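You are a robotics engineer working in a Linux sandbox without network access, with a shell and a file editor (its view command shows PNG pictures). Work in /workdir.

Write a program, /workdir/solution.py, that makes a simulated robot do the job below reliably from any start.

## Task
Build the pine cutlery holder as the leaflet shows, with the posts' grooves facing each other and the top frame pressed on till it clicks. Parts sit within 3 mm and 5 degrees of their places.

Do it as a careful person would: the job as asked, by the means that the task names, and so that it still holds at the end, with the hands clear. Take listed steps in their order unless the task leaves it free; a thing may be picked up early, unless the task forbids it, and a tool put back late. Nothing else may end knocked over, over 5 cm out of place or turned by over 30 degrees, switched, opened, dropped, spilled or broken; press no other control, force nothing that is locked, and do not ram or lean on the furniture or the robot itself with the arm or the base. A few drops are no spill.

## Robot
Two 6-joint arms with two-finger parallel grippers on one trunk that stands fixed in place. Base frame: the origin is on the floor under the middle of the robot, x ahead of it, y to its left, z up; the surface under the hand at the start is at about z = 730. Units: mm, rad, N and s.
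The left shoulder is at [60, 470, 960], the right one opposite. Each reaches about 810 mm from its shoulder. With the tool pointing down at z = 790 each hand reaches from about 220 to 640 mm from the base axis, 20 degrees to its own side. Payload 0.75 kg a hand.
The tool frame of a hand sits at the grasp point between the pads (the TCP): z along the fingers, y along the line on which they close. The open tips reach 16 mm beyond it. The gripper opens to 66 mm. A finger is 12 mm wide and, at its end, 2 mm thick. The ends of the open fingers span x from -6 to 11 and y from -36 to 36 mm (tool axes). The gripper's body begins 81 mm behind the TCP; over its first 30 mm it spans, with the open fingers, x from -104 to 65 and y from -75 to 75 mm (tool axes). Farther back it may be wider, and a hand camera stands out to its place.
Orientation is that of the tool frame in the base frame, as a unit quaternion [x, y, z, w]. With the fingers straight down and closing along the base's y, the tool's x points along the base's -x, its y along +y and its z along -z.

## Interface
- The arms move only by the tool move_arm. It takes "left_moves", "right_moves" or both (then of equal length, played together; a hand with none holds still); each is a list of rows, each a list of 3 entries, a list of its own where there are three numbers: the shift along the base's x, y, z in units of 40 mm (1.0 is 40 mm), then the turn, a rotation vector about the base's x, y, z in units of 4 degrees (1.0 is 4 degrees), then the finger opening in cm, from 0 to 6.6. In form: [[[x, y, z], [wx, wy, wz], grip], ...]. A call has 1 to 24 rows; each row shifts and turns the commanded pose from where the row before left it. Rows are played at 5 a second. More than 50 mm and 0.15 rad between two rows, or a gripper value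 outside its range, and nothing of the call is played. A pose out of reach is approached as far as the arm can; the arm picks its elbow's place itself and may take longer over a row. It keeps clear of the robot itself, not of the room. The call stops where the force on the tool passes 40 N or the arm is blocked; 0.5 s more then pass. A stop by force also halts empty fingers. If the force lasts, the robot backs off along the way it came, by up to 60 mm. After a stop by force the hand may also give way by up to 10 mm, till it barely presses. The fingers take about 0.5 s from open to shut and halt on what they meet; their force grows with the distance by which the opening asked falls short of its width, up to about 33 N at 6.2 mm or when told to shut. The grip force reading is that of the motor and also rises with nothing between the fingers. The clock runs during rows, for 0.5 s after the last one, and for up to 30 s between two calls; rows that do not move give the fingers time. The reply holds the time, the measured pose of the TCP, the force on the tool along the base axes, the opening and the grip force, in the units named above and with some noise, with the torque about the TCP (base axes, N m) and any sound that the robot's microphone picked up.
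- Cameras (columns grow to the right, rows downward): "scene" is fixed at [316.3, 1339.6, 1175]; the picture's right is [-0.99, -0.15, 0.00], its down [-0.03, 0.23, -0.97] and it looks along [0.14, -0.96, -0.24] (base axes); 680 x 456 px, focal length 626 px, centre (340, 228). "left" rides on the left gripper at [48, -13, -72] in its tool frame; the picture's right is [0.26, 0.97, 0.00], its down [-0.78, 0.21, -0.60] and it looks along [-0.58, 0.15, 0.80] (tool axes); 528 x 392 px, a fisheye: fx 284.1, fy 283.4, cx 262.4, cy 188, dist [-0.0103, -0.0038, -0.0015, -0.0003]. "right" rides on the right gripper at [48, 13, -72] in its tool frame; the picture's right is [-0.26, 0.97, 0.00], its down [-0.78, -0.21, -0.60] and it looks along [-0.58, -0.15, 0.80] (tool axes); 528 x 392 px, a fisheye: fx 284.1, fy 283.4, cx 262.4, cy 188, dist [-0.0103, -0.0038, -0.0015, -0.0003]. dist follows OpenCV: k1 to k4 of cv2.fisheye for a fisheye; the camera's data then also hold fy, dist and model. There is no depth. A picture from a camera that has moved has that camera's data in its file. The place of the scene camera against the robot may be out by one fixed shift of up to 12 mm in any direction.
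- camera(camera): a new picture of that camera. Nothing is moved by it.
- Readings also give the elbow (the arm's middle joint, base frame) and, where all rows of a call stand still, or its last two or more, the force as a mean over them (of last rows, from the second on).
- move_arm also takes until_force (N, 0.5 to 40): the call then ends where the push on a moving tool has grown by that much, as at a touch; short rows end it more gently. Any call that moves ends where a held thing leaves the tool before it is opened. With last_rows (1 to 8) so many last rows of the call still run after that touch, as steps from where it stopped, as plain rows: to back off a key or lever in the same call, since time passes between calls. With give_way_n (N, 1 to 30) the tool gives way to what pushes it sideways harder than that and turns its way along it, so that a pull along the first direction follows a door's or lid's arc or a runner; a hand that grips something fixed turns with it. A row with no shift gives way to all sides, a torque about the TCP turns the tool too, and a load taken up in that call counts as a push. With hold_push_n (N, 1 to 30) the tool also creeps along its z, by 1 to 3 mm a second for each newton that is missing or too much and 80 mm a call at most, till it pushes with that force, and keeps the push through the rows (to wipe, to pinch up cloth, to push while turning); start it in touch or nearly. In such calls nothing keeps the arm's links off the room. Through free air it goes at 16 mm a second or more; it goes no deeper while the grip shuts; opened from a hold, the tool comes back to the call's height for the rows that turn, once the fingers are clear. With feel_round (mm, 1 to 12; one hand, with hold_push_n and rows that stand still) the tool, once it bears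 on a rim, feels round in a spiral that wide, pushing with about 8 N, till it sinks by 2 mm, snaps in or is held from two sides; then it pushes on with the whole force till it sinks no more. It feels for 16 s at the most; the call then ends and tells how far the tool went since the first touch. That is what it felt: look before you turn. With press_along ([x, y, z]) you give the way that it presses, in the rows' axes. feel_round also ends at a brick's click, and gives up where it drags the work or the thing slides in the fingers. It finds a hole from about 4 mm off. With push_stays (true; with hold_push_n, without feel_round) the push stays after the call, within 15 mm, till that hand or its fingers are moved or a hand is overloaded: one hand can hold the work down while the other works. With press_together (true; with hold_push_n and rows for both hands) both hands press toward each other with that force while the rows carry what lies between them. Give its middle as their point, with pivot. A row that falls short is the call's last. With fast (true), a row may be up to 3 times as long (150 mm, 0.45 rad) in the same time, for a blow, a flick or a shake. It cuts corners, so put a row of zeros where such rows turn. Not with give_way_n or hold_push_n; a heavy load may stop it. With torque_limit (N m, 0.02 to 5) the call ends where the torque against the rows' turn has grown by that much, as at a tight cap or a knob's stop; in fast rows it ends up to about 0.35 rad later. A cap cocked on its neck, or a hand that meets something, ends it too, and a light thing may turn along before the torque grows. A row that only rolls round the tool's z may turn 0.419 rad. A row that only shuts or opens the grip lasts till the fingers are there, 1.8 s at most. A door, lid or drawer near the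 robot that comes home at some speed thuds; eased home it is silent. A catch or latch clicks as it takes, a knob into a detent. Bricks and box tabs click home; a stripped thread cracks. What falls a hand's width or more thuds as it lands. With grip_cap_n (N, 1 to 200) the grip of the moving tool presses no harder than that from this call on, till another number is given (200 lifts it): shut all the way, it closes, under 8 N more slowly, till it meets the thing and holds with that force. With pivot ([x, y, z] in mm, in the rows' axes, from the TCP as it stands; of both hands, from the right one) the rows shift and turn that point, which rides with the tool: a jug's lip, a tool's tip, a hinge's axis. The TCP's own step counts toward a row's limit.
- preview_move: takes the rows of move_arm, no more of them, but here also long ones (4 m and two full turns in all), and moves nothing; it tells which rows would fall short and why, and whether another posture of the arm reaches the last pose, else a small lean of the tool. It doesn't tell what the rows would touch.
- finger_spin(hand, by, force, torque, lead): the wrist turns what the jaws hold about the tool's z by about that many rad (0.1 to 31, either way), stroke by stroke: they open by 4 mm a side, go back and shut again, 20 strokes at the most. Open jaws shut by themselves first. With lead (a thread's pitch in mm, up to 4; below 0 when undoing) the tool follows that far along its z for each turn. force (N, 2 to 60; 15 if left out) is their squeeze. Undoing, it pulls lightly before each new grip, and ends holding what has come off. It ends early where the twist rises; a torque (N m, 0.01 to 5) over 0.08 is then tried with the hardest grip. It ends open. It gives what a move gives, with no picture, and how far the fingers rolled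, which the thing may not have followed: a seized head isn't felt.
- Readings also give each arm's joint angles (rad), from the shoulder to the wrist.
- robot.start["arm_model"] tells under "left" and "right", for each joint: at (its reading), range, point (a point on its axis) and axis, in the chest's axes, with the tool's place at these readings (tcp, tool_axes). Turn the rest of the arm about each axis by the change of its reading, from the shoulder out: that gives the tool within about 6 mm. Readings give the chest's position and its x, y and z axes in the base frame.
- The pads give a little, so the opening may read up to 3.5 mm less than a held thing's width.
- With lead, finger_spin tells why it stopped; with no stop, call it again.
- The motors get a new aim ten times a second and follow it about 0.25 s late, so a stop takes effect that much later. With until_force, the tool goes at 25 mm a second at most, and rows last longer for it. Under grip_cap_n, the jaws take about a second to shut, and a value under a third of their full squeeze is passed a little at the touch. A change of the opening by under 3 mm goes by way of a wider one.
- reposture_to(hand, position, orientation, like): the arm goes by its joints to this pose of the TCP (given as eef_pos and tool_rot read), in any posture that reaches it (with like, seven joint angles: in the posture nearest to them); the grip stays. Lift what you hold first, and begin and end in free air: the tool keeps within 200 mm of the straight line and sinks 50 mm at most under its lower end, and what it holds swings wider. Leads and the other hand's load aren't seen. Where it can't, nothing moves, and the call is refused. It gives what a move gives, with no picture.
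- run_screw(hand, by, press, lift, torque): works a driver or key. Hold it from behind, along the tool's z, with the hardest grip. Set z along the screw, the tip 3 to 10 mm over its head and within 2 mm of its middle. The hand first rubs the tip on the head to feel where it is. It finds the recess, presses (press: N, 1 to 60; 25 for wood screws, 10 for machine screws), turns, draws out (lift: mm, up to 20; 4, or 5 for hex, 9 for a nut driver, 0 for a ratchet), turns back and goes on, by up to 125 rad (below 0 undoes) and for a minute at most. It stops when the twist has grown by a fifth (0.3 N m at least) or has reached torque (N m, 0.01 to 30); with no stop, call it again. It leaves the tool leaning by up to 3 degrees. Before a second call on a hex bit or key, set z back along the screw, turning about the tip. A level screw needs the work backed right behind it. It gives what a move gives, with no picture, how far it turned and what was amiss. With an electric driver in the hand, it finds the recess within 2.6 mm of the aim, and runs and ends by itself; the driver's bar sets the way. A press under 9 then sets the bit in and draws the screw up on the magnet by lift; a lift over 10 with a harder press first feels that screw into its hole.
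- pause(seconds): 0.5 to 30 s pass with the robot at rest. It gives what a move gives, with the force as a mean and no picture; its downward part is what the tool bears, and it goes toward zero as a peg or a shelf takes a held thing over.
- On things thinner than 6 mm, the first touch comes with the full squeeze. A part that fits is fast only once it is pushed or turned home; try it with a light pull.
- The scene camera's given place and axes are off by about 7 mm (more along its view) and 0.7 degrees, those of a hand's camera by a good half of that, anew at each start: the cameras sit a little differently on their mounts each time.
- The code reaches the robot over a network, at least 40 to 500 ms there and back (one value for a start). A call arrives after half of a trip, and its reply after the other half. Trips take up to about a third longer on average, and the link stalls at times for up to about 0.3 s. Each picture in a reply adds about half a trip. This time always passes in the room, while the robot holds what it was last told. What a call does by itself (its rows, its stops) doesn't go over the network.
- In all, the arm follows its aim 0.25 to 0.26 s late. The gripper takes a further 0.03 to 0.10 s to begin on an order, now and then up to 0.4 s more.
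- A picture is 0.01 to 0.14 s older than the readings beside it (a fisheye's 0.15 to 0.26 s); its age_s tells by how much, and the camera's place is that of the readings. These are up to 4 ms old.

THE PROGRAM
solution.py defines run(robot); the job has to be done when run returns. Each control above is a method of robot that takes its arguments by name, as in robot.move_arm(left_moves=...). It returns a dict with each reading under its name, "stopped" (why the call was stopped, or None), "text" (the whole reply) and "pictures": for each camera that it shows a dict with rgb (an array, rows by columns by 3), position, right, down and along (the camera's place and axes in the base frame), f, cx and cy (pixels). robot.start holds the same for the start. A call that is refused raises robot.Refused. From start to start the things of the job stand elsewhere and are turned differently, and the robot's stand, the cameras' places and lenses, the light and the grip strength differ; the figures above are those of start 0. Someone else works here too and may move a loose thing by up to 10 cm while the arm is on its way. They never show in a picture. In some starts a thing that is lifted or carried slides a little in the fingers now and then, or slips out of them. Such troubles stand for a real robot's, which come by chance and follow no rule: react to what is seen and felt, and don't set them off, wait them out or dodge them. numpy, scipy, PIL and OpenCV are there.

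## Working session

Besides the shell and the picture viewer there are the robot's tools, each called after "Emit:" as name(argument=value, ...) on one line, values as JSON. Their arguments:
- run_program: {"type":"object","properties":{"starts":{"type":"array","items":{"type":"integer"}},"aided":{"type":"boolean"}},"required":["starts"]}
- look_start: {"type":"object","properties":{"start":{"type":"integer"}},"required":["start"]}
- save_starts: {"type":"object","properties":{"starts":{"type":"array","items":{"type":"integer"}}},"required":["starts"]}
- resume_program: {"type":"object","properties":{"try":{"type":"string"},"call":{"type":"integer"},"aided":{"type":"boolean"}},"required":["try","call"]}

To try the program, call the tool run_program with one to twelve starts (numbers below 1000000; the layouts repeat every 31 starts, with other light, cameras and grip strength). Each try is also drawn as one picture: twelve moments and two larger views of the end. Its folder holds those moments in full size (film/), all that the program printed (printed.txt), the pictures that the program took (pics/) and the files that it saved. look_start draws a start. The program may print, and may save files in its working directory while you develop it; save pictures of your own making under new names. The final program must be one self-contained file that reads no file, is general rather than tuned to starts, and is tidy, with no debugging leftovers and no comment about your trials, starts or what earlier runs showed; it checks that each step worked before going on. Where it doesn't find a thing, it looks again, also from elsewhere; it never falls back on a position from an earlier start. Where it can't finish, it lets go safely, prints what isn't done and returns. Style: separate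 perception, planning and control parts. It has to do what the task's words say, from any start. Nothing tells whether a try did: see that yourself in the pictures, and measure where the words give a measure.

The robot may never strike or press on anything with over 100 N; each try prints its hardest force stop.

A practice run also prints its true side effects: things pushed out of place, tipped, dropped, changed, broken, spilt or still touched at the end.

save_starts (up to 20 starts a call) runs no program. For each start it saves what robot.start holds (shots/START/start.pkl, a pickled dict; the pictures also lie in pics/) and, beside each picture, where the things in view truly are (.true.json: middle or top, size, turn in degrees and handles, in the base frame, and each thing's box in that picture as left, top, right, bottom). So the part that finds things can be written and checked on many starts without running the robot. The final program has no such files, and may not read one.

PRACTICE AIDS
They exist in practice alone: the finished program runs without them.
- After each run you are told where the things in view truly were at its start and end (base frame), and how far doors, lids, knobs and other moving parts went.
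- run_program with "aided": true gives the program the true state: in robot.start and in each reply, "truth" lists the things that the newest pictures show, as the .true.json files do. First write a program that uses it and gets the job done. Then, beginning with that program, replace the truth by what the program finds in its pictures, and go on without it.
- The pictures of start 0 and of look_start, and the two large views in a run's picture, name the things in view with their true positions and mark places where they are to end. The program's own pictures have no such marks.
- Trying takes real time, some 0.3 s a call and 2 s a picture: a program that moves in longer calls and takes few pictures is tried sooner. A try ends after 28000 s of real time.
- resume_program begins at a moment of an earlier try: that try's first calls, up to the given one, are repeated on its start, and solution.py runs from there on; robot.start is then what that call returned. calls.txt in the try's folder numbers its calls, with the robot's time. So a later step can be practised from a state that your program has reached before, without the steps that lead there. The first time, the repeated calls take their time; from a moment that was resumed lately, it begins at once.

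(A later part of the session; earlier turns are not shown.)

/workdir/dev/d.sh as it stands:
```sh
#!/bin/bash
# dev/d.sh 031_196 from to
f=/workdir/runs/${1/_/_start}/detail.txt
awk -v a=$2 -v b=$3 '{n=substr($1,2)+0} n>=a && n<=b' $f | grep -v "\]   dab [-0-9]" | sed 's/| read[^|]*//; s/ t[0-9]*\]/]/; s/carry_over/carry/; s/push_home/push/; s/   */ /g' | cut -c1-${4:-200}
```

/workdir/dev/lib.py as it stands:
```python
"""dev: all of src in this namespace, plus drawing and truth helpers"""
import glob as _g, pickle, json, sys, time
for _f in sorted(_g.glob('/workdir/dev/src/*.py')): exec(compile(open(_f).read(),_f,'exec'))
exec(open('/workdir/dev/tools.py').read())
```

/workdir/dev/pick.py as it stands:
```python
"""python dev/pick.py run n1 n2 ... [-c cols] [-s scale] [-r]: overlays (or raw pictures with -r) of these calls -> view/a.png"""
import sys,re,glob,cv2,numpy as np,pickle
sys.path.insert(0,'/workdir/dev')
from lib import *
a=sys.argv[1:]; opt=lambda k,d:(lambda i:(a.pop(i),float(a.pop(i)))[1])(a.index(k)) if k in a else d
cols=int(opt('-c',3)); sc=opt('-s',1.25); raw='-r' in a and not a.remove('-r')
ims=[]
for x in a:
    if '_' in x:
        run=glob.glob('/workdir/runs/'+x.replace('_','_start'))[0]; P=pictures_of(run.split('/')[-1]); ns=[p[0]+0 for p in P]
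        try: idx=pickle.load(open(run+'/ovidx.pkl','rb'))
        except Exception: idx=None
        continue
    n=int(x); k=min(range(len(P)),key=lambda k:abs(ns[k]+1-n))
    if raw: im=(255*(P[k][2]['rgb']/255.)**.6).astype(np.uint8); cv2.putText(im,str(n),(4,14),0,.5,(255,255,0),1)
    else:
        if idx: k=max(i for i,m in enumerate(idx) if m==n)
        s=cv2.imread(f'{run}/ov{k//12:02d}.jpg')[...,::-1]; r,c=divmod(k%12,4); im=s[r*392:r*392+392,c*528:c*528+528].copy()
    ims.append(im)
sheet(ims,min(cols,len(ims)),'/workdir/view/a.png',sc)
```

```bash
cd /workdir/dev; sed -n 300,570p src/c_perception.py
```

```text
            if len(index):
                to_other = invert(self.pose(other, picture.joints))
                index = index[~other.shape.hides(carry(to_other, eye[:3, 3]), carry(to_other, points[index]))]
        return index

    def runs_in_sight(self, picture, bodies):
        return sum(len(set(body.shape.run[self.in_sight(picture, body, body.shape.points)])) for body in bodies)

    def marks(self, picture, bodies, frame, count=250, only_in_sight=True):
        """A sample of the bodies' edges and spots in the given frame, for Picture.likeness."""
        columns = [], [], [], []
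        for body in bodies:
            shape, place = body.shape, invert(frame) @ self.pose(body, picture.joints)
            edges, spots = ((self.in_sight(picture, body, points) if only_in_sight else np.flatnonzero(points[:, 2] > 6.5))
                            for points in (shape.points, shape.spots))
            values = (carry(place, shape.points[edges]), shape.directions[edges] @ place[:3, :3].T,
                      carry(place, shape.spots[spots]), shape.spot_materials[spots])
            for column, value in zip(columns, values):
                column.append(value)
        points, directions, spots, materials = (np.concatenate(column) for column in columns)
        if min(len(points), len(spots)) < 8:
            return None
        some, few = self.random.permutation(len(points))[:count], self.random.permutation(len(spots))[:count]
        return points[some].astype(np.float32), directions[some].astype(np.float32), spots[few].astype(np.float32), materials[few]

    # ---- fitting

    def rough_step(self, picture, bodies, step, covariance):
        """Where bodies that move as one may be too far off for the edge fit, searches the picture for them.

        The search keeps to what the covariance allows. Returns the step and covariance that result.
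        """
        eye = self.pose(self.cameras[picture.side], picture.joints)
        marks = self.marks(picture, bodies, eye)
        if marks is None:
            return step, covariance
        middle = pose(marks[0].mean(0))
        motion = twists_of(invert(middle)) @ self.sighting(picture, bodies[0])[1]
        doubt = motion @ covariance @ motion.T + 1e-10 * np.eye(6)
        mean, scatter = np.zeros(6), 2 * doubt
        for attempt in range(14):
            trials = self.random.multivariate_normal(mean, scatter, 500 if attempt < 3 else 200, method='cholesky')
            frames = middle @ nudge(trials) @ invert(middle)
            wander = np.linalg.norm(picture.project(carry(frames[:40], marks[0][:40])).std(0), axis=1).mean()
            if wander < (2.0 if attempt == 0 else .8):
                break
            merit = picture.likeness(marks, frames, 6 if wander > 12 else 3 if wander > 4 else 1.5)
            merit -= .004 * (trials @ np.linalg.inv(doubt) * trials).sum(1)
            best = trials[np.argsort(-merit)[:25]]
            mean, scatter = best.mean(0), .8 * np.cov(best.T) + .2 * scatter
        if attempt == 0:
            return step, covariance
        gain = covariance @ motion.T @ np.linalg.inv(doubt)
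        return step + gain @ mean, covariance - .98 * gain @ doubt @ gain.T

    def edge_rows(self, picture, body, index, reach):
        """The filter's measurements for some of a body's edge points: Jacobian, offsets, plainness, precision."""
        shape = body.shape
        frame, motion = self.sighting(picture, body)
        first, middles, gains, offsets, plain = picture.find_edges(
            carry(frame, shape.points[index]), shape.directions[index] @ frame[:3, :3].T, shape.run[index], reach)
        lines = shape.line[index][first]
        variance = (.2 ** 2 + .1 ** 2 * (gains ** 2).sum(1)) * (1 + .4 * np.bincount(lines)[lines])
        return np.c_[gains, np.cross(middles, gains)] @ motion, offsets, plain, 1 / variance

    def finger_rows(self, picture, reach):
        """The same for the edges of the camera's own open fingers, which tell how it sits on the hand."""
        points, directions, _ = finger_outline(picture.opening[picture.side])
        camera = self.cameras[picture.side]
        frame = invert(camera.local)
        _, middles, gains, offsets, plain = picture.find_edges(
            carry(frame, points), directions @ frame[:3, :3].T, np.arange(len(points)) // 2, reach, strong=60)
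        jacobian = np.zeros((len(offsets), len(self.covariance)))
        jacobian[:, camera.slot] = -np.c_[gains, np.cross(middles, gains)]
        return jacobian, offsets, plain, np.full(len(offsets), 1 / .7 ** 2)

    def settle(self, measure, reaches, step=None):
        """The filter's update, repeated with a shrinking reach while the model closes in on the edges."""
        saved, prior = self.save(), np.linalg.inv(self.covariance)
        step = np.zeros(len(prior)) if step is None else step
        for reach in reaches:
            self.restore(saved, step)
            rows = measure(reach)
            if not rows:
                return
            jacobian, offsets, plain, precision = (np.concatenate(column) for column in zip(*rows))
            wanted = offsets + jacobian @ step
            for width in (.6, .35, .25, .25):
                weights = plain * precision / (1 + ((wanted - jacobian @ step) / (width * reach + .2)) ** 2) ** 2
                information = prior + jacobian.T @ (jacobian * weights[:, None])
                step = np.linalg.solve(information, jacobian.T @ (weights * wanted))
        self.restore(saved, step)
        covariance = np.linalg.inv(information)
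        self.covariance = (covariance + covariance.T) / 2

    def fit(self, picture, bodies):
        """Brings the estimate in line with what the picture shows of these bodies."""
        saved, step, covariance = self.save(), np.zeros(len(self.covariance)), self.covariance
        for root in sorted({body.root() for body in bodies}, key=lambda root: (np.trace(covariance[root.slot, root.slot]), root.name)):
            step, covariance = self.rough_step(picture, [body for body in bodies if body.root() is root], step, covariance)
            self.restore(saved, step)
        shown = {body: self.in_sight(picture, body, body.shape.points) for body in bodies}
        self.restore(saved)
        self.settle(lambda reach: [self.edge_rows(picture, body, index, reach) for body, index in shown.items() if len(index) > 3],
                    (5, 3, 2, 2), step)

    def fit_mount(self, picture):
        """Finds how the camera sits on its hand from the dark fingers' outline. Tells whether that was plain to see."""
        saved, camera = self.save(), self.cameras[picture.side]
        points, directions, inside = finger_outline(picture.opening[picture.side])
        outward = np.cross(directions, points - camera.local[:3, 3])
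        outward *= (np.sign((outward * (points - inside)).sum(1)) / np.linalg.norm(outward, axis=1))[:, None]
        shifts = np.array(list(itertools.product(np.arange(-18, 18.1, 1.5), repeat=3)))
        light = cv2.GaussianBlur(np.log(picture.smooth.mean(2) + 12), (0, 0), 1.5)
        beyond, within = (light[picture.cells(picture.project(carry(invert(camera.local), points + s * outward) - shifts[:, None]))]
                          for s in (1.2, -1.2))
        step = np.zeros(len(self.covariance))
        step[camera.slot][:3] = shifts[np.clip(beyond - within, -.3, .3).mean(1).argmax()]
        self.settle(lambda reach: [self.finger_rows(picture, reach)], (7, 5, 3, 2), step)
        _, offsets, plain, _ = self.finger_rows(picture, 3)
        found = ((np.abs(offsets) < 1.5) & (plain > .1)).mean() > .7
        if not found:
            self.restore(saved)
        self.mask(picture)
        return found

    def support(self, picture, body):
        """How many runs of the body's edges are in sight, the share of their length that is found, and of its colour."""
        shape, frame = body.shape, self.sighting(picture, body)[0]
        edges, spots = self.in_sight(picture, body, shape.points), self.in_sight(picture, body, shape.spots)
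        cells = picture.cells(picture.project(carry(frame, shape.spots[spots])))
        tint = (picture.cue_maps(0)[cells + (1 + shape.spot_materials[spots],)] > 0).sum() / max(len(spots), 1)
        if len(edges) <= 3:
            return 0, 0.0, tint
        _, offsets, plain, _ = self.edge_rows(picture, body, edges, 2)
        ends = [picture.project(carry(frame, shape.points[edges] + k * shape.directions[edges])) for k in (0, 1)]
        lengths = np.bincount(np.unique(shape.run[edges], return_inverse=True)[1], np.linalg.norm(ends[1] - ends[0], axis=1))
        return len(offsets), np.average(np.clip((1.3 - np.abs(offsets)) / .8, 0, 1) * (plain > .1), weights=np.minimum(lengths, 20)), tint

    def merit(self, picture, bodies):
        """The share of the bodies' edges in sight that the picture shows, less if the colours disagree."""
        runs, edges, tint = np.array([self.support(picture, body) for body in bodies]).T
        return (runs @ edges - np.maximum(0, .5 * runs.sum() - runs @ tint)) / max(runs.sum(), 16)

    def shows(self, picture, body):
        """Whether the picture bears out the body; None if too little of it should be in sight."""
        runs, edges, tint = self.support(picture, body)
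        return None if runs < 12 else bool(edges > .45 and edges + min(tint, .7) > 1.05)

    def track(self, picture, head, amounts, focus=None, origin=None):
        """Fits a thing and what stands on it, allowing it to have moved by ever greater amounts till it fits well.

        Last of all it starts again from the origin, if one is given. Returns the merit of the best fit,
        in which the focus counts as much as all else; None if little is in sight.
        """
        before, family, outcomes = self.save(), self.family(head), []
        runs = self.runs_in_sight(picture, family)
        judged = [family] + ([[focus]] if focus and self.runs_in_sight(picture, [focus]) >= 16 else [])
        tries = [(head.local, amount) for amount in amounts] + [(origin, amounts[-1])] * (origin is not None)
        for start, amount in tries if runs >= 16 else tries[:1]:
            self.restore(before)
            head.local = start
            self.let_move(head, amount)
            if head.parent is None and outcomes:
                self.let_drift(picture.side, (amount / 4) ** 2)
            self.fit(picture, family)
            merit = np.mean([self.merit(picture, bodies) for bodies in judged])
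            outcomes.append((merit - (.03 + 1 / max(runs, 1)) * len(outcomes), merit, amount, self.save()))
            if merit > (.7 if head.parent is None or len(outcomes) > 1 else .9):
                break
        _, merit, amount, outcome = max(outcomes, key=lambda outcome: outcome[0])
        self.restore(outcome)
        if head.parent in SIDES and amount >= 4:
            head.home = self.slid(head.home, head.local)
        return merit if runs >= 16 else None

    def candidates(self, picture, body, centre, radius, yaws, count=4):
        """The likeliest upright poses of a body, with what stands on it, within a square about a centre."""
        self.put(body, None, pose(), np.ones(6))
        marks = self.marks(picture, self.family(body), pose(), 120, only_in_sight=False)
        grid, to_camera = body.shape.size / 11, invert(self.pose(self.cameras[picture.side], picture.joints))
        steps = np.arange(-radius, radius + 1, grid)
        frames = np.array([[upright(0, 0, centre[2], yaw)] for yaw in yaws]).repeat(len(steps) ** 2, axis=1)
        frames[..., :2, 3] = np.array(list(itertools.product(steps, steps))) + centre[:2]
        merits = np.concatenate([picture.likeness(marks, to_camera @ batch, round(grid / 3)) for batch in frames])
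        frames, best = np.concatenate(frames), []
        for _ in range(count):
            best.append(frames[merits.argmax()])
            alike = np.abs(frames[:, :2, 0] @ best[-1][:2, 0]) > np.cos(25 * DEG)
            merits[alike & (np.linalg.norm(frames[:, :2, 3] - best[-1][:2, 3], axis=1) < 3 * grid)] = -np.inf
        return best

    def locate(self, picture, body, centre, radius, yaws):
        """Searches for a body that stands about level near the centre. Tells whether the picture bears it out."""
        saved, outcomes = self.save(), []
        tilt = 2.5 if body.shape is FRAME else .1
        for candidate in self.candidates(picture, body, centre, radius, yaws):
            self.restore(saved)
            self.put(body, None, candidate, spread(body.shape.size / 18, .2 + tilt, tilt, 5))
            self.fit(picture, self.family(body))
            runs, edges, tint = np.array([self.support(picture, member) for member in self.family(body)]).T
            merit = runs @ (edges + tint) / max(runs.sum(), 70)
            if merit > 1.3:
                outcomes.append((merit + self.support(picture, body)[1], self.save()))
        self.restore(max(outcomes, key=lambda outcome: outcome[0], default=(0, saved))[1])
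        return bool(outcomes)


PLAY = {POST: spread(.5, .3, .3, 1.5), WIDE_PANEL: spread(.6, .3, .3, .4), NARROW_PANEL: spread(.6, .3, .3, .6), FRAME: spread(1, 2, 1, .6)}


class Kit:
    """The kit's things in a scene, and which places are filled so far."""

    def __init__(self, scene):
        self.scene, self.filled, self.slots = scene, {}, {}
        self.base, self.frame = scene.add('base', BASE), scene.add('top frame', FRAME)
        self.boards = [scene.add('post board', POST_BOARD), scene.add('panel board', PANEL_BOARD)]
        self.parts, self.racks = [self.frame], {}
        for board, rack in zip(self.boards, (POST_RACK, PANEL_RACK)):
            for shape, x, y, yaw in rack:
                self.parts.append(scene.add(f'part {len(self.parts)}', shape))
                self.racks[self.parts[-1]] = board, upright(x, y, BOARD_THICKNESS, yaw)
                self.shelve(self.parts[-1])

    def shelve(self, part):
        """Takes a part to stand in its rack; the frame to lie below where it was last."""
        if part is self.frame:
            last = self.scene.pose(part)
            self.scene.put(part, None, upright(*last[:2, 3], TABLE_Z + BOARD_THICKNESS, yaw_of(last)), spread(3, 2, 2.5, 2))
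        else:
            self.scene.put(part, *self.racks[part], spread(.7, .2, .4, .7), tied=True)

    def origin(self, part):
        """The board that a spare part is on, and its pose there."""
        board = part.parent or self.boards[1]
        return board, invert(self.scene.pose(board)) @ self.scene.pose(part)

    def spare(self, shape):
        return [part for part in self.parts if part.shape is shape and part.known and part not in self.filled.values()]

    def steps_left(self):
        steps = [[place for place in step if place not in self.filled] for step in LEAFLET]
        return [step for step in steps if step]

    def settle(self, place, slot, part, proud=0.0):
        """Takes a part to be in its slot, anywhere within the play of its fit, or up to so high above it."""
        self.filled[place], self.slots[part] = part, slot
        self.scene.put(part, self.base, raised(slot, proud / 2), PLAY[part.shape] + spread(0, proud / 2, 0, 0), tied=True)

    def unsettle(self, part):
        self.filled = {place: other for place, other in self.filled.items() if other is not part}

    def seat(self, holder, place, slot):
        """The slot in the room, shifted and turned to suit the parts that hold it as they really stand."""
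        neighbours = [(self.scene.pose(part), self.slots[part], part.shape) for part in self.filled.values()]
        base = self.scene.pose(holder)
        if place.shape is POST or holder is not self.base:
            return base @ slot
        mouths, moved = carry(raised(slot, place.mouth - 1), place.mates), []
        for mouth in mouths:
            real, ideal, _ = min(neighbours, key=lambda other: other[2].distance(carry(invert(other[1]), mouth[None]))[0])
            moved.append(carry(invert(base @ slot) @ real @ invert(ideal), mouth)[:2] @ (1, 1j))
        moved = np.array(moved)
        yaw = np.angle(moved @ (place.mates[:, :2] @ (1, -1j)))
        return base @ slot @ upright(moved.mean().real, moved.mean().imag, 0, yaw)
```

```bash
cd /workdir; cat runs/031_start197/printed.txt | tail -5; dev/d.sh 031_197 190 360 220
```

```text
[482 t773]  cl0:8 cl0:5b1 cl15:4 cl15:4 wl0:5 proud5 proud5 proud5 <296:wide panel does not go right down.> !right hand out of reach, approached as far as the  er5:2 er-15:10b2 dr5:2 !snap tr10:2 <482:OK> | cpu 96s
[190] dab h 100.2 seen -1.85 0.44 99.25 0.17 1.03 -0.36 | held -1.20 0.34 1.47 -0.09 -0.85 0.85 | F [ 0. -1. 2.] 0.85 0.84 b1,p0,p10
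[192] dab h 98.6 seen 0.69 -0.81 98.57 0.03 -0.09 0.05 | held -1.19 0.35 1.49 -0.10 -0.82 0.88 | F [ 1. -1. 3.] 0.83 0.85 b1,p0,p10
[194] lower h 91.4 seen -0.13 -0.87 91.37 0.01 -0.06 -0.01 | held -1.20 0.34 1.49 -0.09 -0.82 0.87 | F [ 0. -0. 3.] 0.86 0.86 b1,p0,p10
[196] dab h 91.4 seen -0.33 -0.67 91.41 0.02 -0.03 0.49 | held -1.20 0.34 1.51 -0.09 -0.83 0.85 | F [ 0. -2. 2.] 0.83 0.86 b1,p0,p10
[198] dab h 91.4 seen -0.27 0.32 91.21 0.00 -0.16 -0.05 | held -1.20 0.35 1.55 -0.07 -0.84 0.83 | F [ 0. -1. 3.] 0.85 0.87 b1,p0,p10
[200] lower h 86.2 seen -1.38 0.09 86.19 0.03 0.00 -0.18 | held -1.23 0.35 1.58 -0.07 -0.86 0.83 | F [ 0. -1. 2.] 0.85 0.82 b1,p0,p10
[202] lower h 84.0 seen -1.59 -0.08 83.95 0.06 0.01 -0.26 | held -1.25 0.36 1.62 -0.09 -0.86 0.84 | F [-1. -2. 2.] 0.79 0.83 b1,p0,p10
[204] push dz -8.0 h 74.5 seen 1.35 -0.32 74.42 0.10 -0.10 -0.23 | held -1.22 0.35 1.58 -0.10 -0.83 0.84 | F [ 2. -3. 1.] 0.80 0.74 b3,p0,p10
[206] push dz -14.0 h 62.0 seen 0.98 -0.23 61.96 0.09 0.08 -0.29 | held -1.21 0.35 1.57 -0.07 -0.81 0.82 | F [ 1. -1. 1.] 0.76 0.77 b3,p0,p10
[208] push dz -20.0 h 41.4 seen -0.52 -0.19 41.37 0.19 0.05 -0.25 | held -1.20 0.36 1.54 -0.06 -0.83 0.78 | F [ 1. -0. 2.] 0.75 0.77 b3,p0,p10
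[210] push dz -20.0 h 22.4 seen -0.25 -0.35 22.15 0.24 0.29 0.11 | held -1.24 0.34 1.52 -0.01 -0.81 0.61 | F [ 1. -2. 3.] 0.79 0.71 b3,p0,p10
[212] push dz -20.0 h 2.4 seen -0.77 0.57 1.99 0.34 0.38 -0.30 | held -1.23 0.34 1.52 0.03 -0.82 0.43 | F [ 1. -4. 2.] 0.79 0.71 b3,p0,p10
[214] push dz -5.9 h -0.5 seen -1.74 0.60 -1.05 0.38 0.54 -0.24 | held -1.23 0.30 1.48 0.07 -0.94 0.26 | F [-1. 0. 7.] 0.78 0.72 b3,p0,p10
[216] push dz -3.5 h -0.8 seen -2.26 0.57 -1.44 0.36 0.68 -0.07 | held -1.23 0.28 1.44 0.10 -1.04 0.14 | F [ 1. -2. 12.] 0.79 0.91 b3,p0,p10
[220] look release ov7 True part 5:108/0.89/0.91 base:42/0.88/0.97 b0 proud -0.0
[220] fitted wide panel dabs 5 blocked 0 final 0.00 0.00 0.00 0.00 0.00 0.00 part 5:110/0.82/0.89
[220] == wide panel left part 6 lean 0 at [-25. 0. 78.] slot [ 0. -37.] cost 0.2 tip [0. 0. 0.]
[225] look pick ov7 True part 6:83/0.90/0.84 post board:34/1.00/0.96 p0
[227] look pick ov7 True part 6:77/0.78/0.91 post board:22/1.00/0.99 p0
[228] shut 4.7 32.8
[230] look pick held -0.11 0.13 -0.49 0.29 -0.22 0.16 part 6:63/0.85/0.92 p4,p12
[234] carry h 124.2 seen 1.02 0.43 123.51 0.03 0.68 0.41 | held -0.13 0.13 -0.71 0.12 -0.09 0.19 | F [-3. 6. -2.] 0.82 0.81 b5,p0,p10
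[236] carry h 102.1 seen 0.03 -0.59 101.75 -0.12 0.37 -0.06 | held -0.12 0.13 -0.74 0.10 -0.01 0.16 | F [ 5. -7. 0.] 0.78 0.85 b1,p0,p10
[238] dab h 105.1 seen 1.10 -0.19 104.69 -0.07 -0.42 0.06 | held -0.15 0.13 -0.73 0.06 -0.09 0.18 | F [ 0. -1. 2.] 0.83 0.89 b1,p0,p10
[240] lower h 91.6 seen 0.33 0.68 91.38 0.03 -0.21 0.01 | held -0.14 0.14 -0.73 0.05 -0.06 0.16 | F [ 0. -3. 2.] 0.79 0.89 b1,p0,p10
[242] dab h 91.4 seen 0.23 1.79 90.76 0.66 -0.71 0.03 | held -0.67 0.41 0.16 -0.66 -0.59 0.12 | F [ 0. -1. 2.] 0.82 0.90 b1,p0,p10
[244] dab h 90.0 seen -0.43 0.72 89.88 -0.04 -0.11 0.27 | held -0.71 0.45 0.29 -0.63 -0.66 0.13 | F [ 1. -2. 2.] 0.84 0.87 b1,p0,p10
[246] dab h 95.2 seen -5.82 -1.08 90.76 -0.79 4.59 -0.37 | held -0.54 0.31 1.85 0.05 4.37 0.22 | F [ 3. -6. 7.] 0.83 0.74 b1,p0,p10
[248] dab h 101.1 seen -3.47 -2.16 99.85 -0.07 1.25 -0.16 | held -0.29 0.16 1.31 -0.04 5.62 0.21 | F [ 0. -1. 2.] 0.76 0.86 b1,p0,p10
[250] dab h 99.8 seen 0.79 1.50 99.49 0.39 -0.29 0.59 | held -0.94 0.38 1.66 -0.75 5.75 -0.20 | F [ 0. -2. 2.] 0.81 0.89 b1,p0,p10
[252] lower h 90.9 seen -0.80 0.26 90.71 0.02 -0.18 -0.10 | held -1.01 0.43 1.80 -0.68 5.61 -0.22 | F [ 0. -2. 3.] 0.81 0.86 b1,p0,p10
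[254] lower h 85.1 seen 0.51 0.33 84.70 -0.05 -0.38 -0.37 | held -1.09 0.46 1.94 -0.64 5.51 -0.19 | F [-0. -1. 2.] 0.81 0.87 b1,p0,p10
[256] push dz -8.0 h 76.6 seen 0.41 0.55 76.36 -0.08 -0.23 -0.23 | held -1.20 0.48 2.01 -0.62 5.63 -0.15 | F [ 1. -2. 3.] 0.82 0.89 b3,p0,p10
[258] push dz -14.0 h 62.5 seen 0.89 0.47 62.32 -0.02 -0.21 -0.34 | held -1.26 0.50 2.07 -0.60 5.56 -0.10 | F [-0. -2. 2.] 0.83 0.90 b3,p0,p10
[260] push dz -20.0 h 43.2 seen 1.49 0.32 43.17 -0.36 -0.06 -0.15 | held -1.30 0.41 2.05 -0.31 5.85 0.00 | F [ 1. -1. 2.] 0.78 0.86 b3,p0,p10
[262] push dz -20.0 h 25.2 seen 1.51 -0.83 24.73 -0.68 -0.51 -0.71 | held -1.40 0.29 2.02 -0.03 5.66 0.04 | F [ 1. -2. 3.] 0.86 0.78 b3,p0,p10
[264] push dz -20.0 h 10.6 seen 1.23 -0.79 9.71 -0.72 -0.89 -0.63 | held -1.49 0.26 2.04 -0.02 5.70 0.06 | F [ 0. -1. 8.] 0.85 0.78 b3,p0,p10
[266] push dz -14.1 h 10.0 seen 0.19 -2.01 4.41 -1.06 -5.78 -1.07 | held 1.27 0.04 0.79 0.16 0.64 0.30 | F [-4. 6. 18.] 0.85 0.76 b3,p0,p10,p35,p35
[270] look release ov9 True part 6:71/0.70/0.98 base:54/0.88/0.78 b0 proud 4.7
[272] look pick ov9 True part 6:71/0.74/0.97 base:44/0.89/0.75 b0
[274] look pick ov9 True part 6:63/0.55/1.00 base:38/0.72/0.82 b0,b6,b25
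[275] shut 4.8 32.6
[277] look pick held 2.35 0.23 4.01 0.26 -4.34 0.19 part 6:33/0.83/0.93 p4,p12
[279] push dz -8.0 h 9.2 seen 2.78 -1.50 4.04 0.07 -5.32 0.21 | held 2.29 0.26 4.24 0.22 -4.55 0.21 | F [ 1. -4. 7.] 0.82 0.71 b3,p0,p10
[283] look release ov9 True part 6:59/0.84/0.98 base:46/0.86/0.76 b0,b6,b25 proud 4.6
[285] look pick ov10 True part 6:60/0.84/0.96 base:47/0.86/0.73 b0,b6
[287] look pick ov10 True part 6:63/0.68/0.98 base:39/0.67/0.79 b0,b6,b25
[288] shut 4.8 32.6
[290] look pick held 1.46 0.25 2.30 -0.08 -4.69 0.18 part 6:31/0.93/0.92 p4,p12
[292] push dz -8.0 h 10.1 seen 3.52 -0.11 4.66 -0.20 -5.60 0.14 | held 1.43 0.29 2.42 -0.06 -4.82 0.20 | F [ 3. -3. 7.] 0.94 0.74 b3,b10,p0
[296] look release ov10 True part 6:70/0.87/0.98 base:46/0.88/0.80 b0 proud 5.2
[296] Setback: the wide panel does not go right down.
[302] locate post board True 320.55 288.25 729.76 0.01 -0.01 -89.70 post board:88/0.82/0.90
[306] locate panel board True 302.78 -244.59 730.24 0.02 -0.03 -93.65 panel board:96/0.59/0.88
[309] locate top frame True 356.53 -312.46 739.77 -0.87 -0.88 67.66 top frame:234/0.90/0.76
[313] locate base True 385.23 31.61 730.11 -0.10 -0.15 -51.76 base:64/0.94/0.83
[313] == end panel right part 8 lean 5 at [ 8. 0. 78.] slot [62. 0.] cost 0.4 tip [0. 0. 0.]
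[316] look pick ov10 True part 8:45/0.96/0.92 panel board:19/0.78/0.99 p0
[318] look pick ov10 True part 8:45/0.68/0.81 panel board:13/1.00/0.97 p0
[320] look pick ov10 True part 8:45/0.79/0.75 panel board:14/0.64/0.98 p0
[321] shut 5.1 32.9
[323] look pick held 0.15 -0.16 -0.18 0.21 0.24 -0.04 part 8:39/1.00/0.76 p4
[326] carry h 124.5 seen -9.82 2.92 124.49 0.04 -0.02 1.65 | held 0.12 -0.22 0.01 0.22 0.32 -0.07 | F [4. 6. 2.] 0.99 0.78 b5,p0
[328] carry h 99.0 seen 4.11 0.36 96.98 0.20 -3.76 -0.58 | held 0.29 -0.05 2.73 0.31 3.70 -0.08 | F [-3. -4. -3.] 0.99 0.75 b1,p0,p10
[330] dab h 105.4 seen -1.43 -0.38 105.18 -0.17 0.38 0.28 | held 0.13 -0.10 3.10 0.25 3.76 -0.12 | F [2. 2. 4.] 0.96 0.78 b1,p0
[332] dab h 99.2 seen 0.04 0.17 99.05 -0.22 0.21 0.27 | held 0.11 -0.11 3.26 0.23 3.86 -0.14 | F [2. 2. 2.] 1.00 0.76 b1,p0
[334] lower h 90.9 seen -0.06 -0.17 90.81 -0.14 0.17 -0.11 | held 0.07 -0.15 3.35 0.24 3.87 -0.11 | F [2. 2. 2.] 0.99 0.77 b1,p0
[336] lower h 83.7 seen 0.49 -0.33 83.61 -0.15 0.25 -0.13 | held 0.02 -0.17 3.38 0.24 3.81 -0.13 | F [1. 2. 3.] 0.97 0.74 b1,p0
[338] push dz -8.0 h 76.4 seen 0.76 -0.80 76.27 -0.28 0.26 -0.95 | held 0.01 -0.17 3.39 0.24 3.81 -0.13 | F [0. 2. 3.] 1.00 0.75 b3,p0
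[340] push dz -14.0 h 63.6 seen -0.01 -0.89 63.22 -0.38 0.66 -1.14 | held -0.01 -0.18 3.38 0.22 3.79 -0.12 | F [1. 1. 3.] 0.95 0.75 b3,p0
[342] push dz -20.0 h 47.2 seen -1.63 -0.73 46.54 -0.40 1.22 -0.71 | held -0.04 -0.19 3.39 0.36 3.75 -0.07 | F [1. 2. 6.] 0.99 0.71 b3,p0
[344] push dz -20.0 h 33.0 seen -2.11 -1.43 31.95 -0.37 1.95 -1.28 | held -0.14 -0.11 3.37 0.56 3.53 0.12 | F [1. 2. 9.] 0.96 0.73 b3,p0
[346] push dz -20.0 h 18.8 seen -1.53 -3.31 17.37 -0.45 2.61 -3.35 | held -0.17 0.08 3.32 0.59 3.50 0.24 | F [-0. 1. 13.] 0.62 0.67 b3,b10,p0
[348] push dz -20.0 h 1.1 seen -3.05 -5.51 -0.55 -0.62 3.18 -7.07 | held -0.11 -0.00 3.16 0.49 3.52 0.23 | F [-0. 3. 15.] 0.25 0.67 b3,b10,b25,p0
[350] push dz -4.6 h 1.2 seen -4.81 -5.12 -0.66 -0.65 3.58 -7.24 | held -0.06 -0.02 2.99 0.42 3.47 0.25 | F [-3. -1. 17.] 0.34 0.68 b3,b10,b25,p0
[352] ! ["right hand out of reach, approached as far as the arm can: row 1 (row 1: the arm can't take that pose from this posture; short by 0.0 mm and 0.052 rad"]
[355] look release ov12 True part 8:17/0.48/0.85 base:13/0.88/0.67 b0,b6,b25 proud -0.1
[355] fitted end panel dabs 2 blocked 0 final 0.00 0.00 0.00 0.00 0.00 0.00 part 8:22/0.25/0.92
[355] == end panel right part 7 lean -15 at [-10. -0. 77.] slot [-62. 0.] cost 0.8 tip [0. 0. 0.]
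[357] look pick ov12 True part 7:45/0.95/0.84 panel board:23/0.57/0.97 p0
[359] look pick ov12 True part 7:36/0.72/0.65 panel board:15/0.51/0.98 p0
[360] shut 4.8 33.2
```

```bash
cd /workdir; ls runs/031_start197 | head -40; python dev/pick.py 031_197 262 264 266 270 283 313 -c 3; echo
```

```text
calls.txt
cp137.pkl
cp173.pkl
cp21.pkl
cp220.pkl
cp313.pkl
cp355.pkl
cp412.pkl
cp448.pkl
cp62.pkl
cp98.pkl
detail.txt
film
film.png
log.pkl
ov00.jpg
ov01.jpg
ov02.jpg
ov03.jpg
ov04.jpg
ov05.jpg
ov06.jpg
ov07.jpg
ov08.jpg
ov09.jpg
ov10.jpg
ov11.jpg
ov12.jpg
ov13.jpg
ov14.jpg
ov15.jpg
ov16.jpg
ovidx.pkl
pics
printed.txt
solution.py
```

View /workdir/view/a.png

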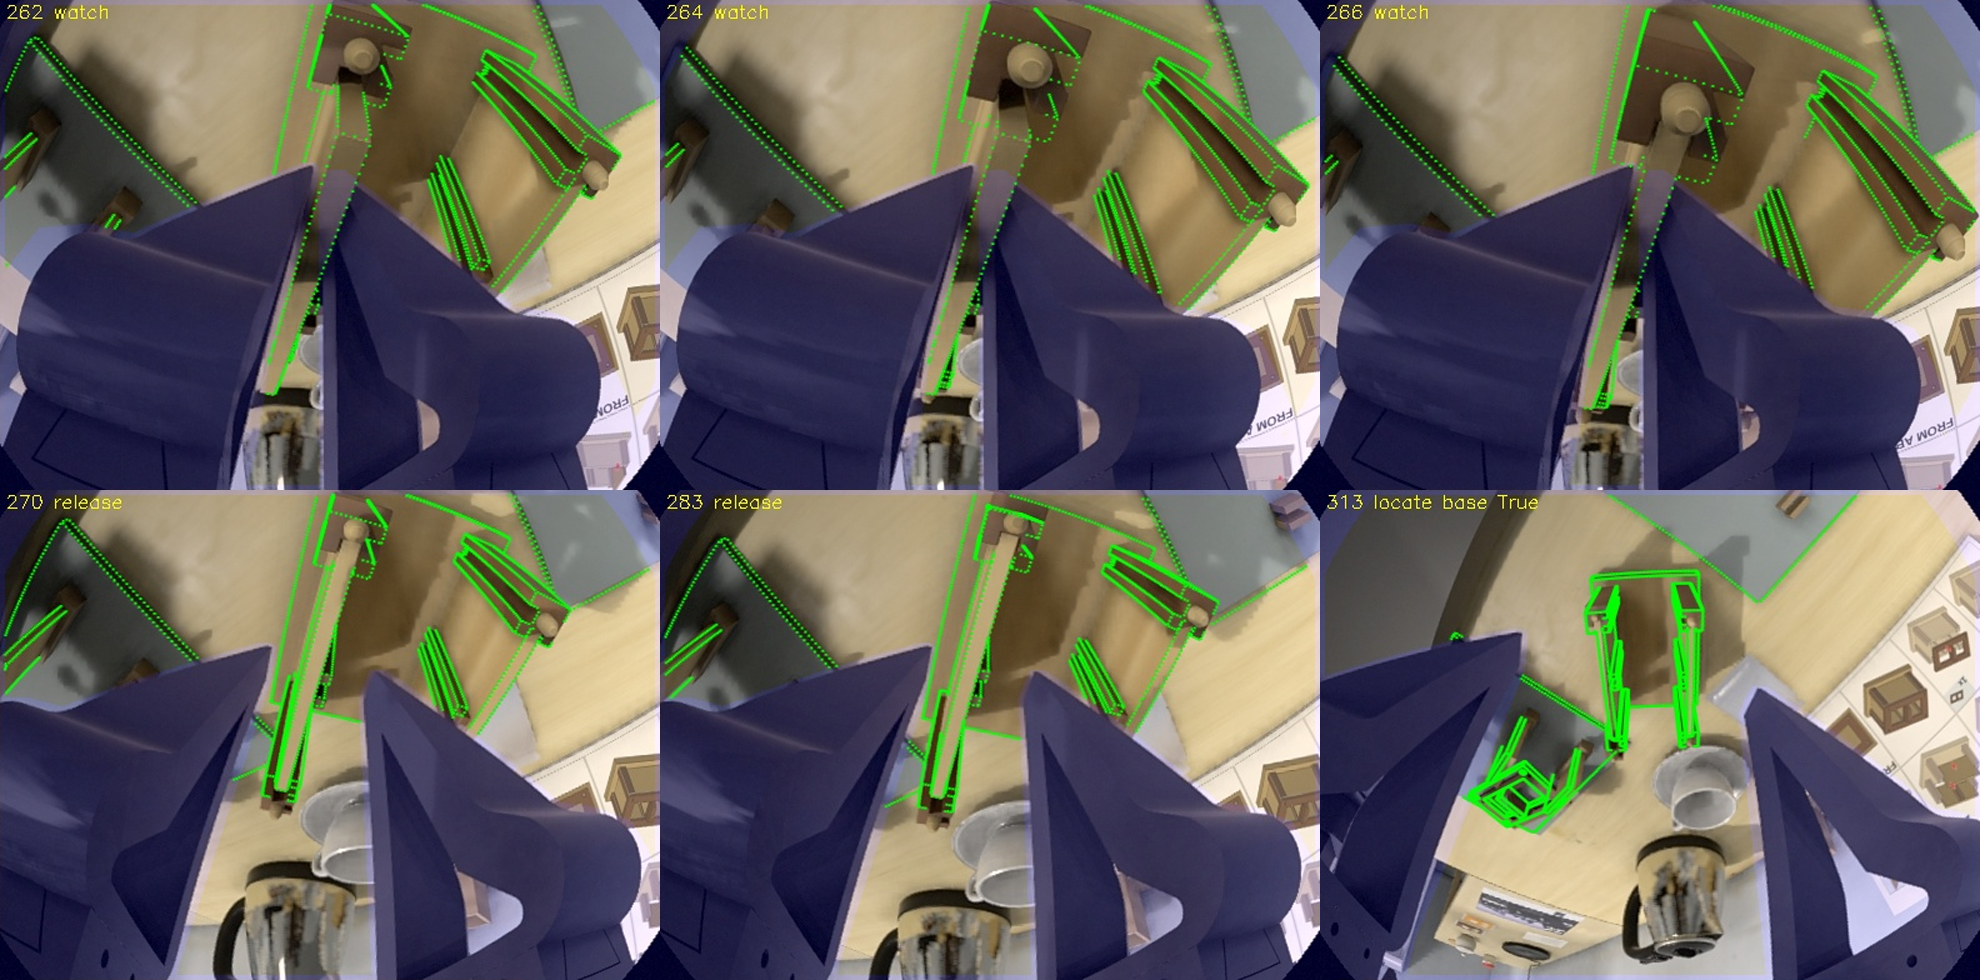

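```bash
cd /workdir; python dev/pick.py 031_197 220 234 242 244 246 248 250 254 258 -c 3; echo
```

```text
(no output)
```

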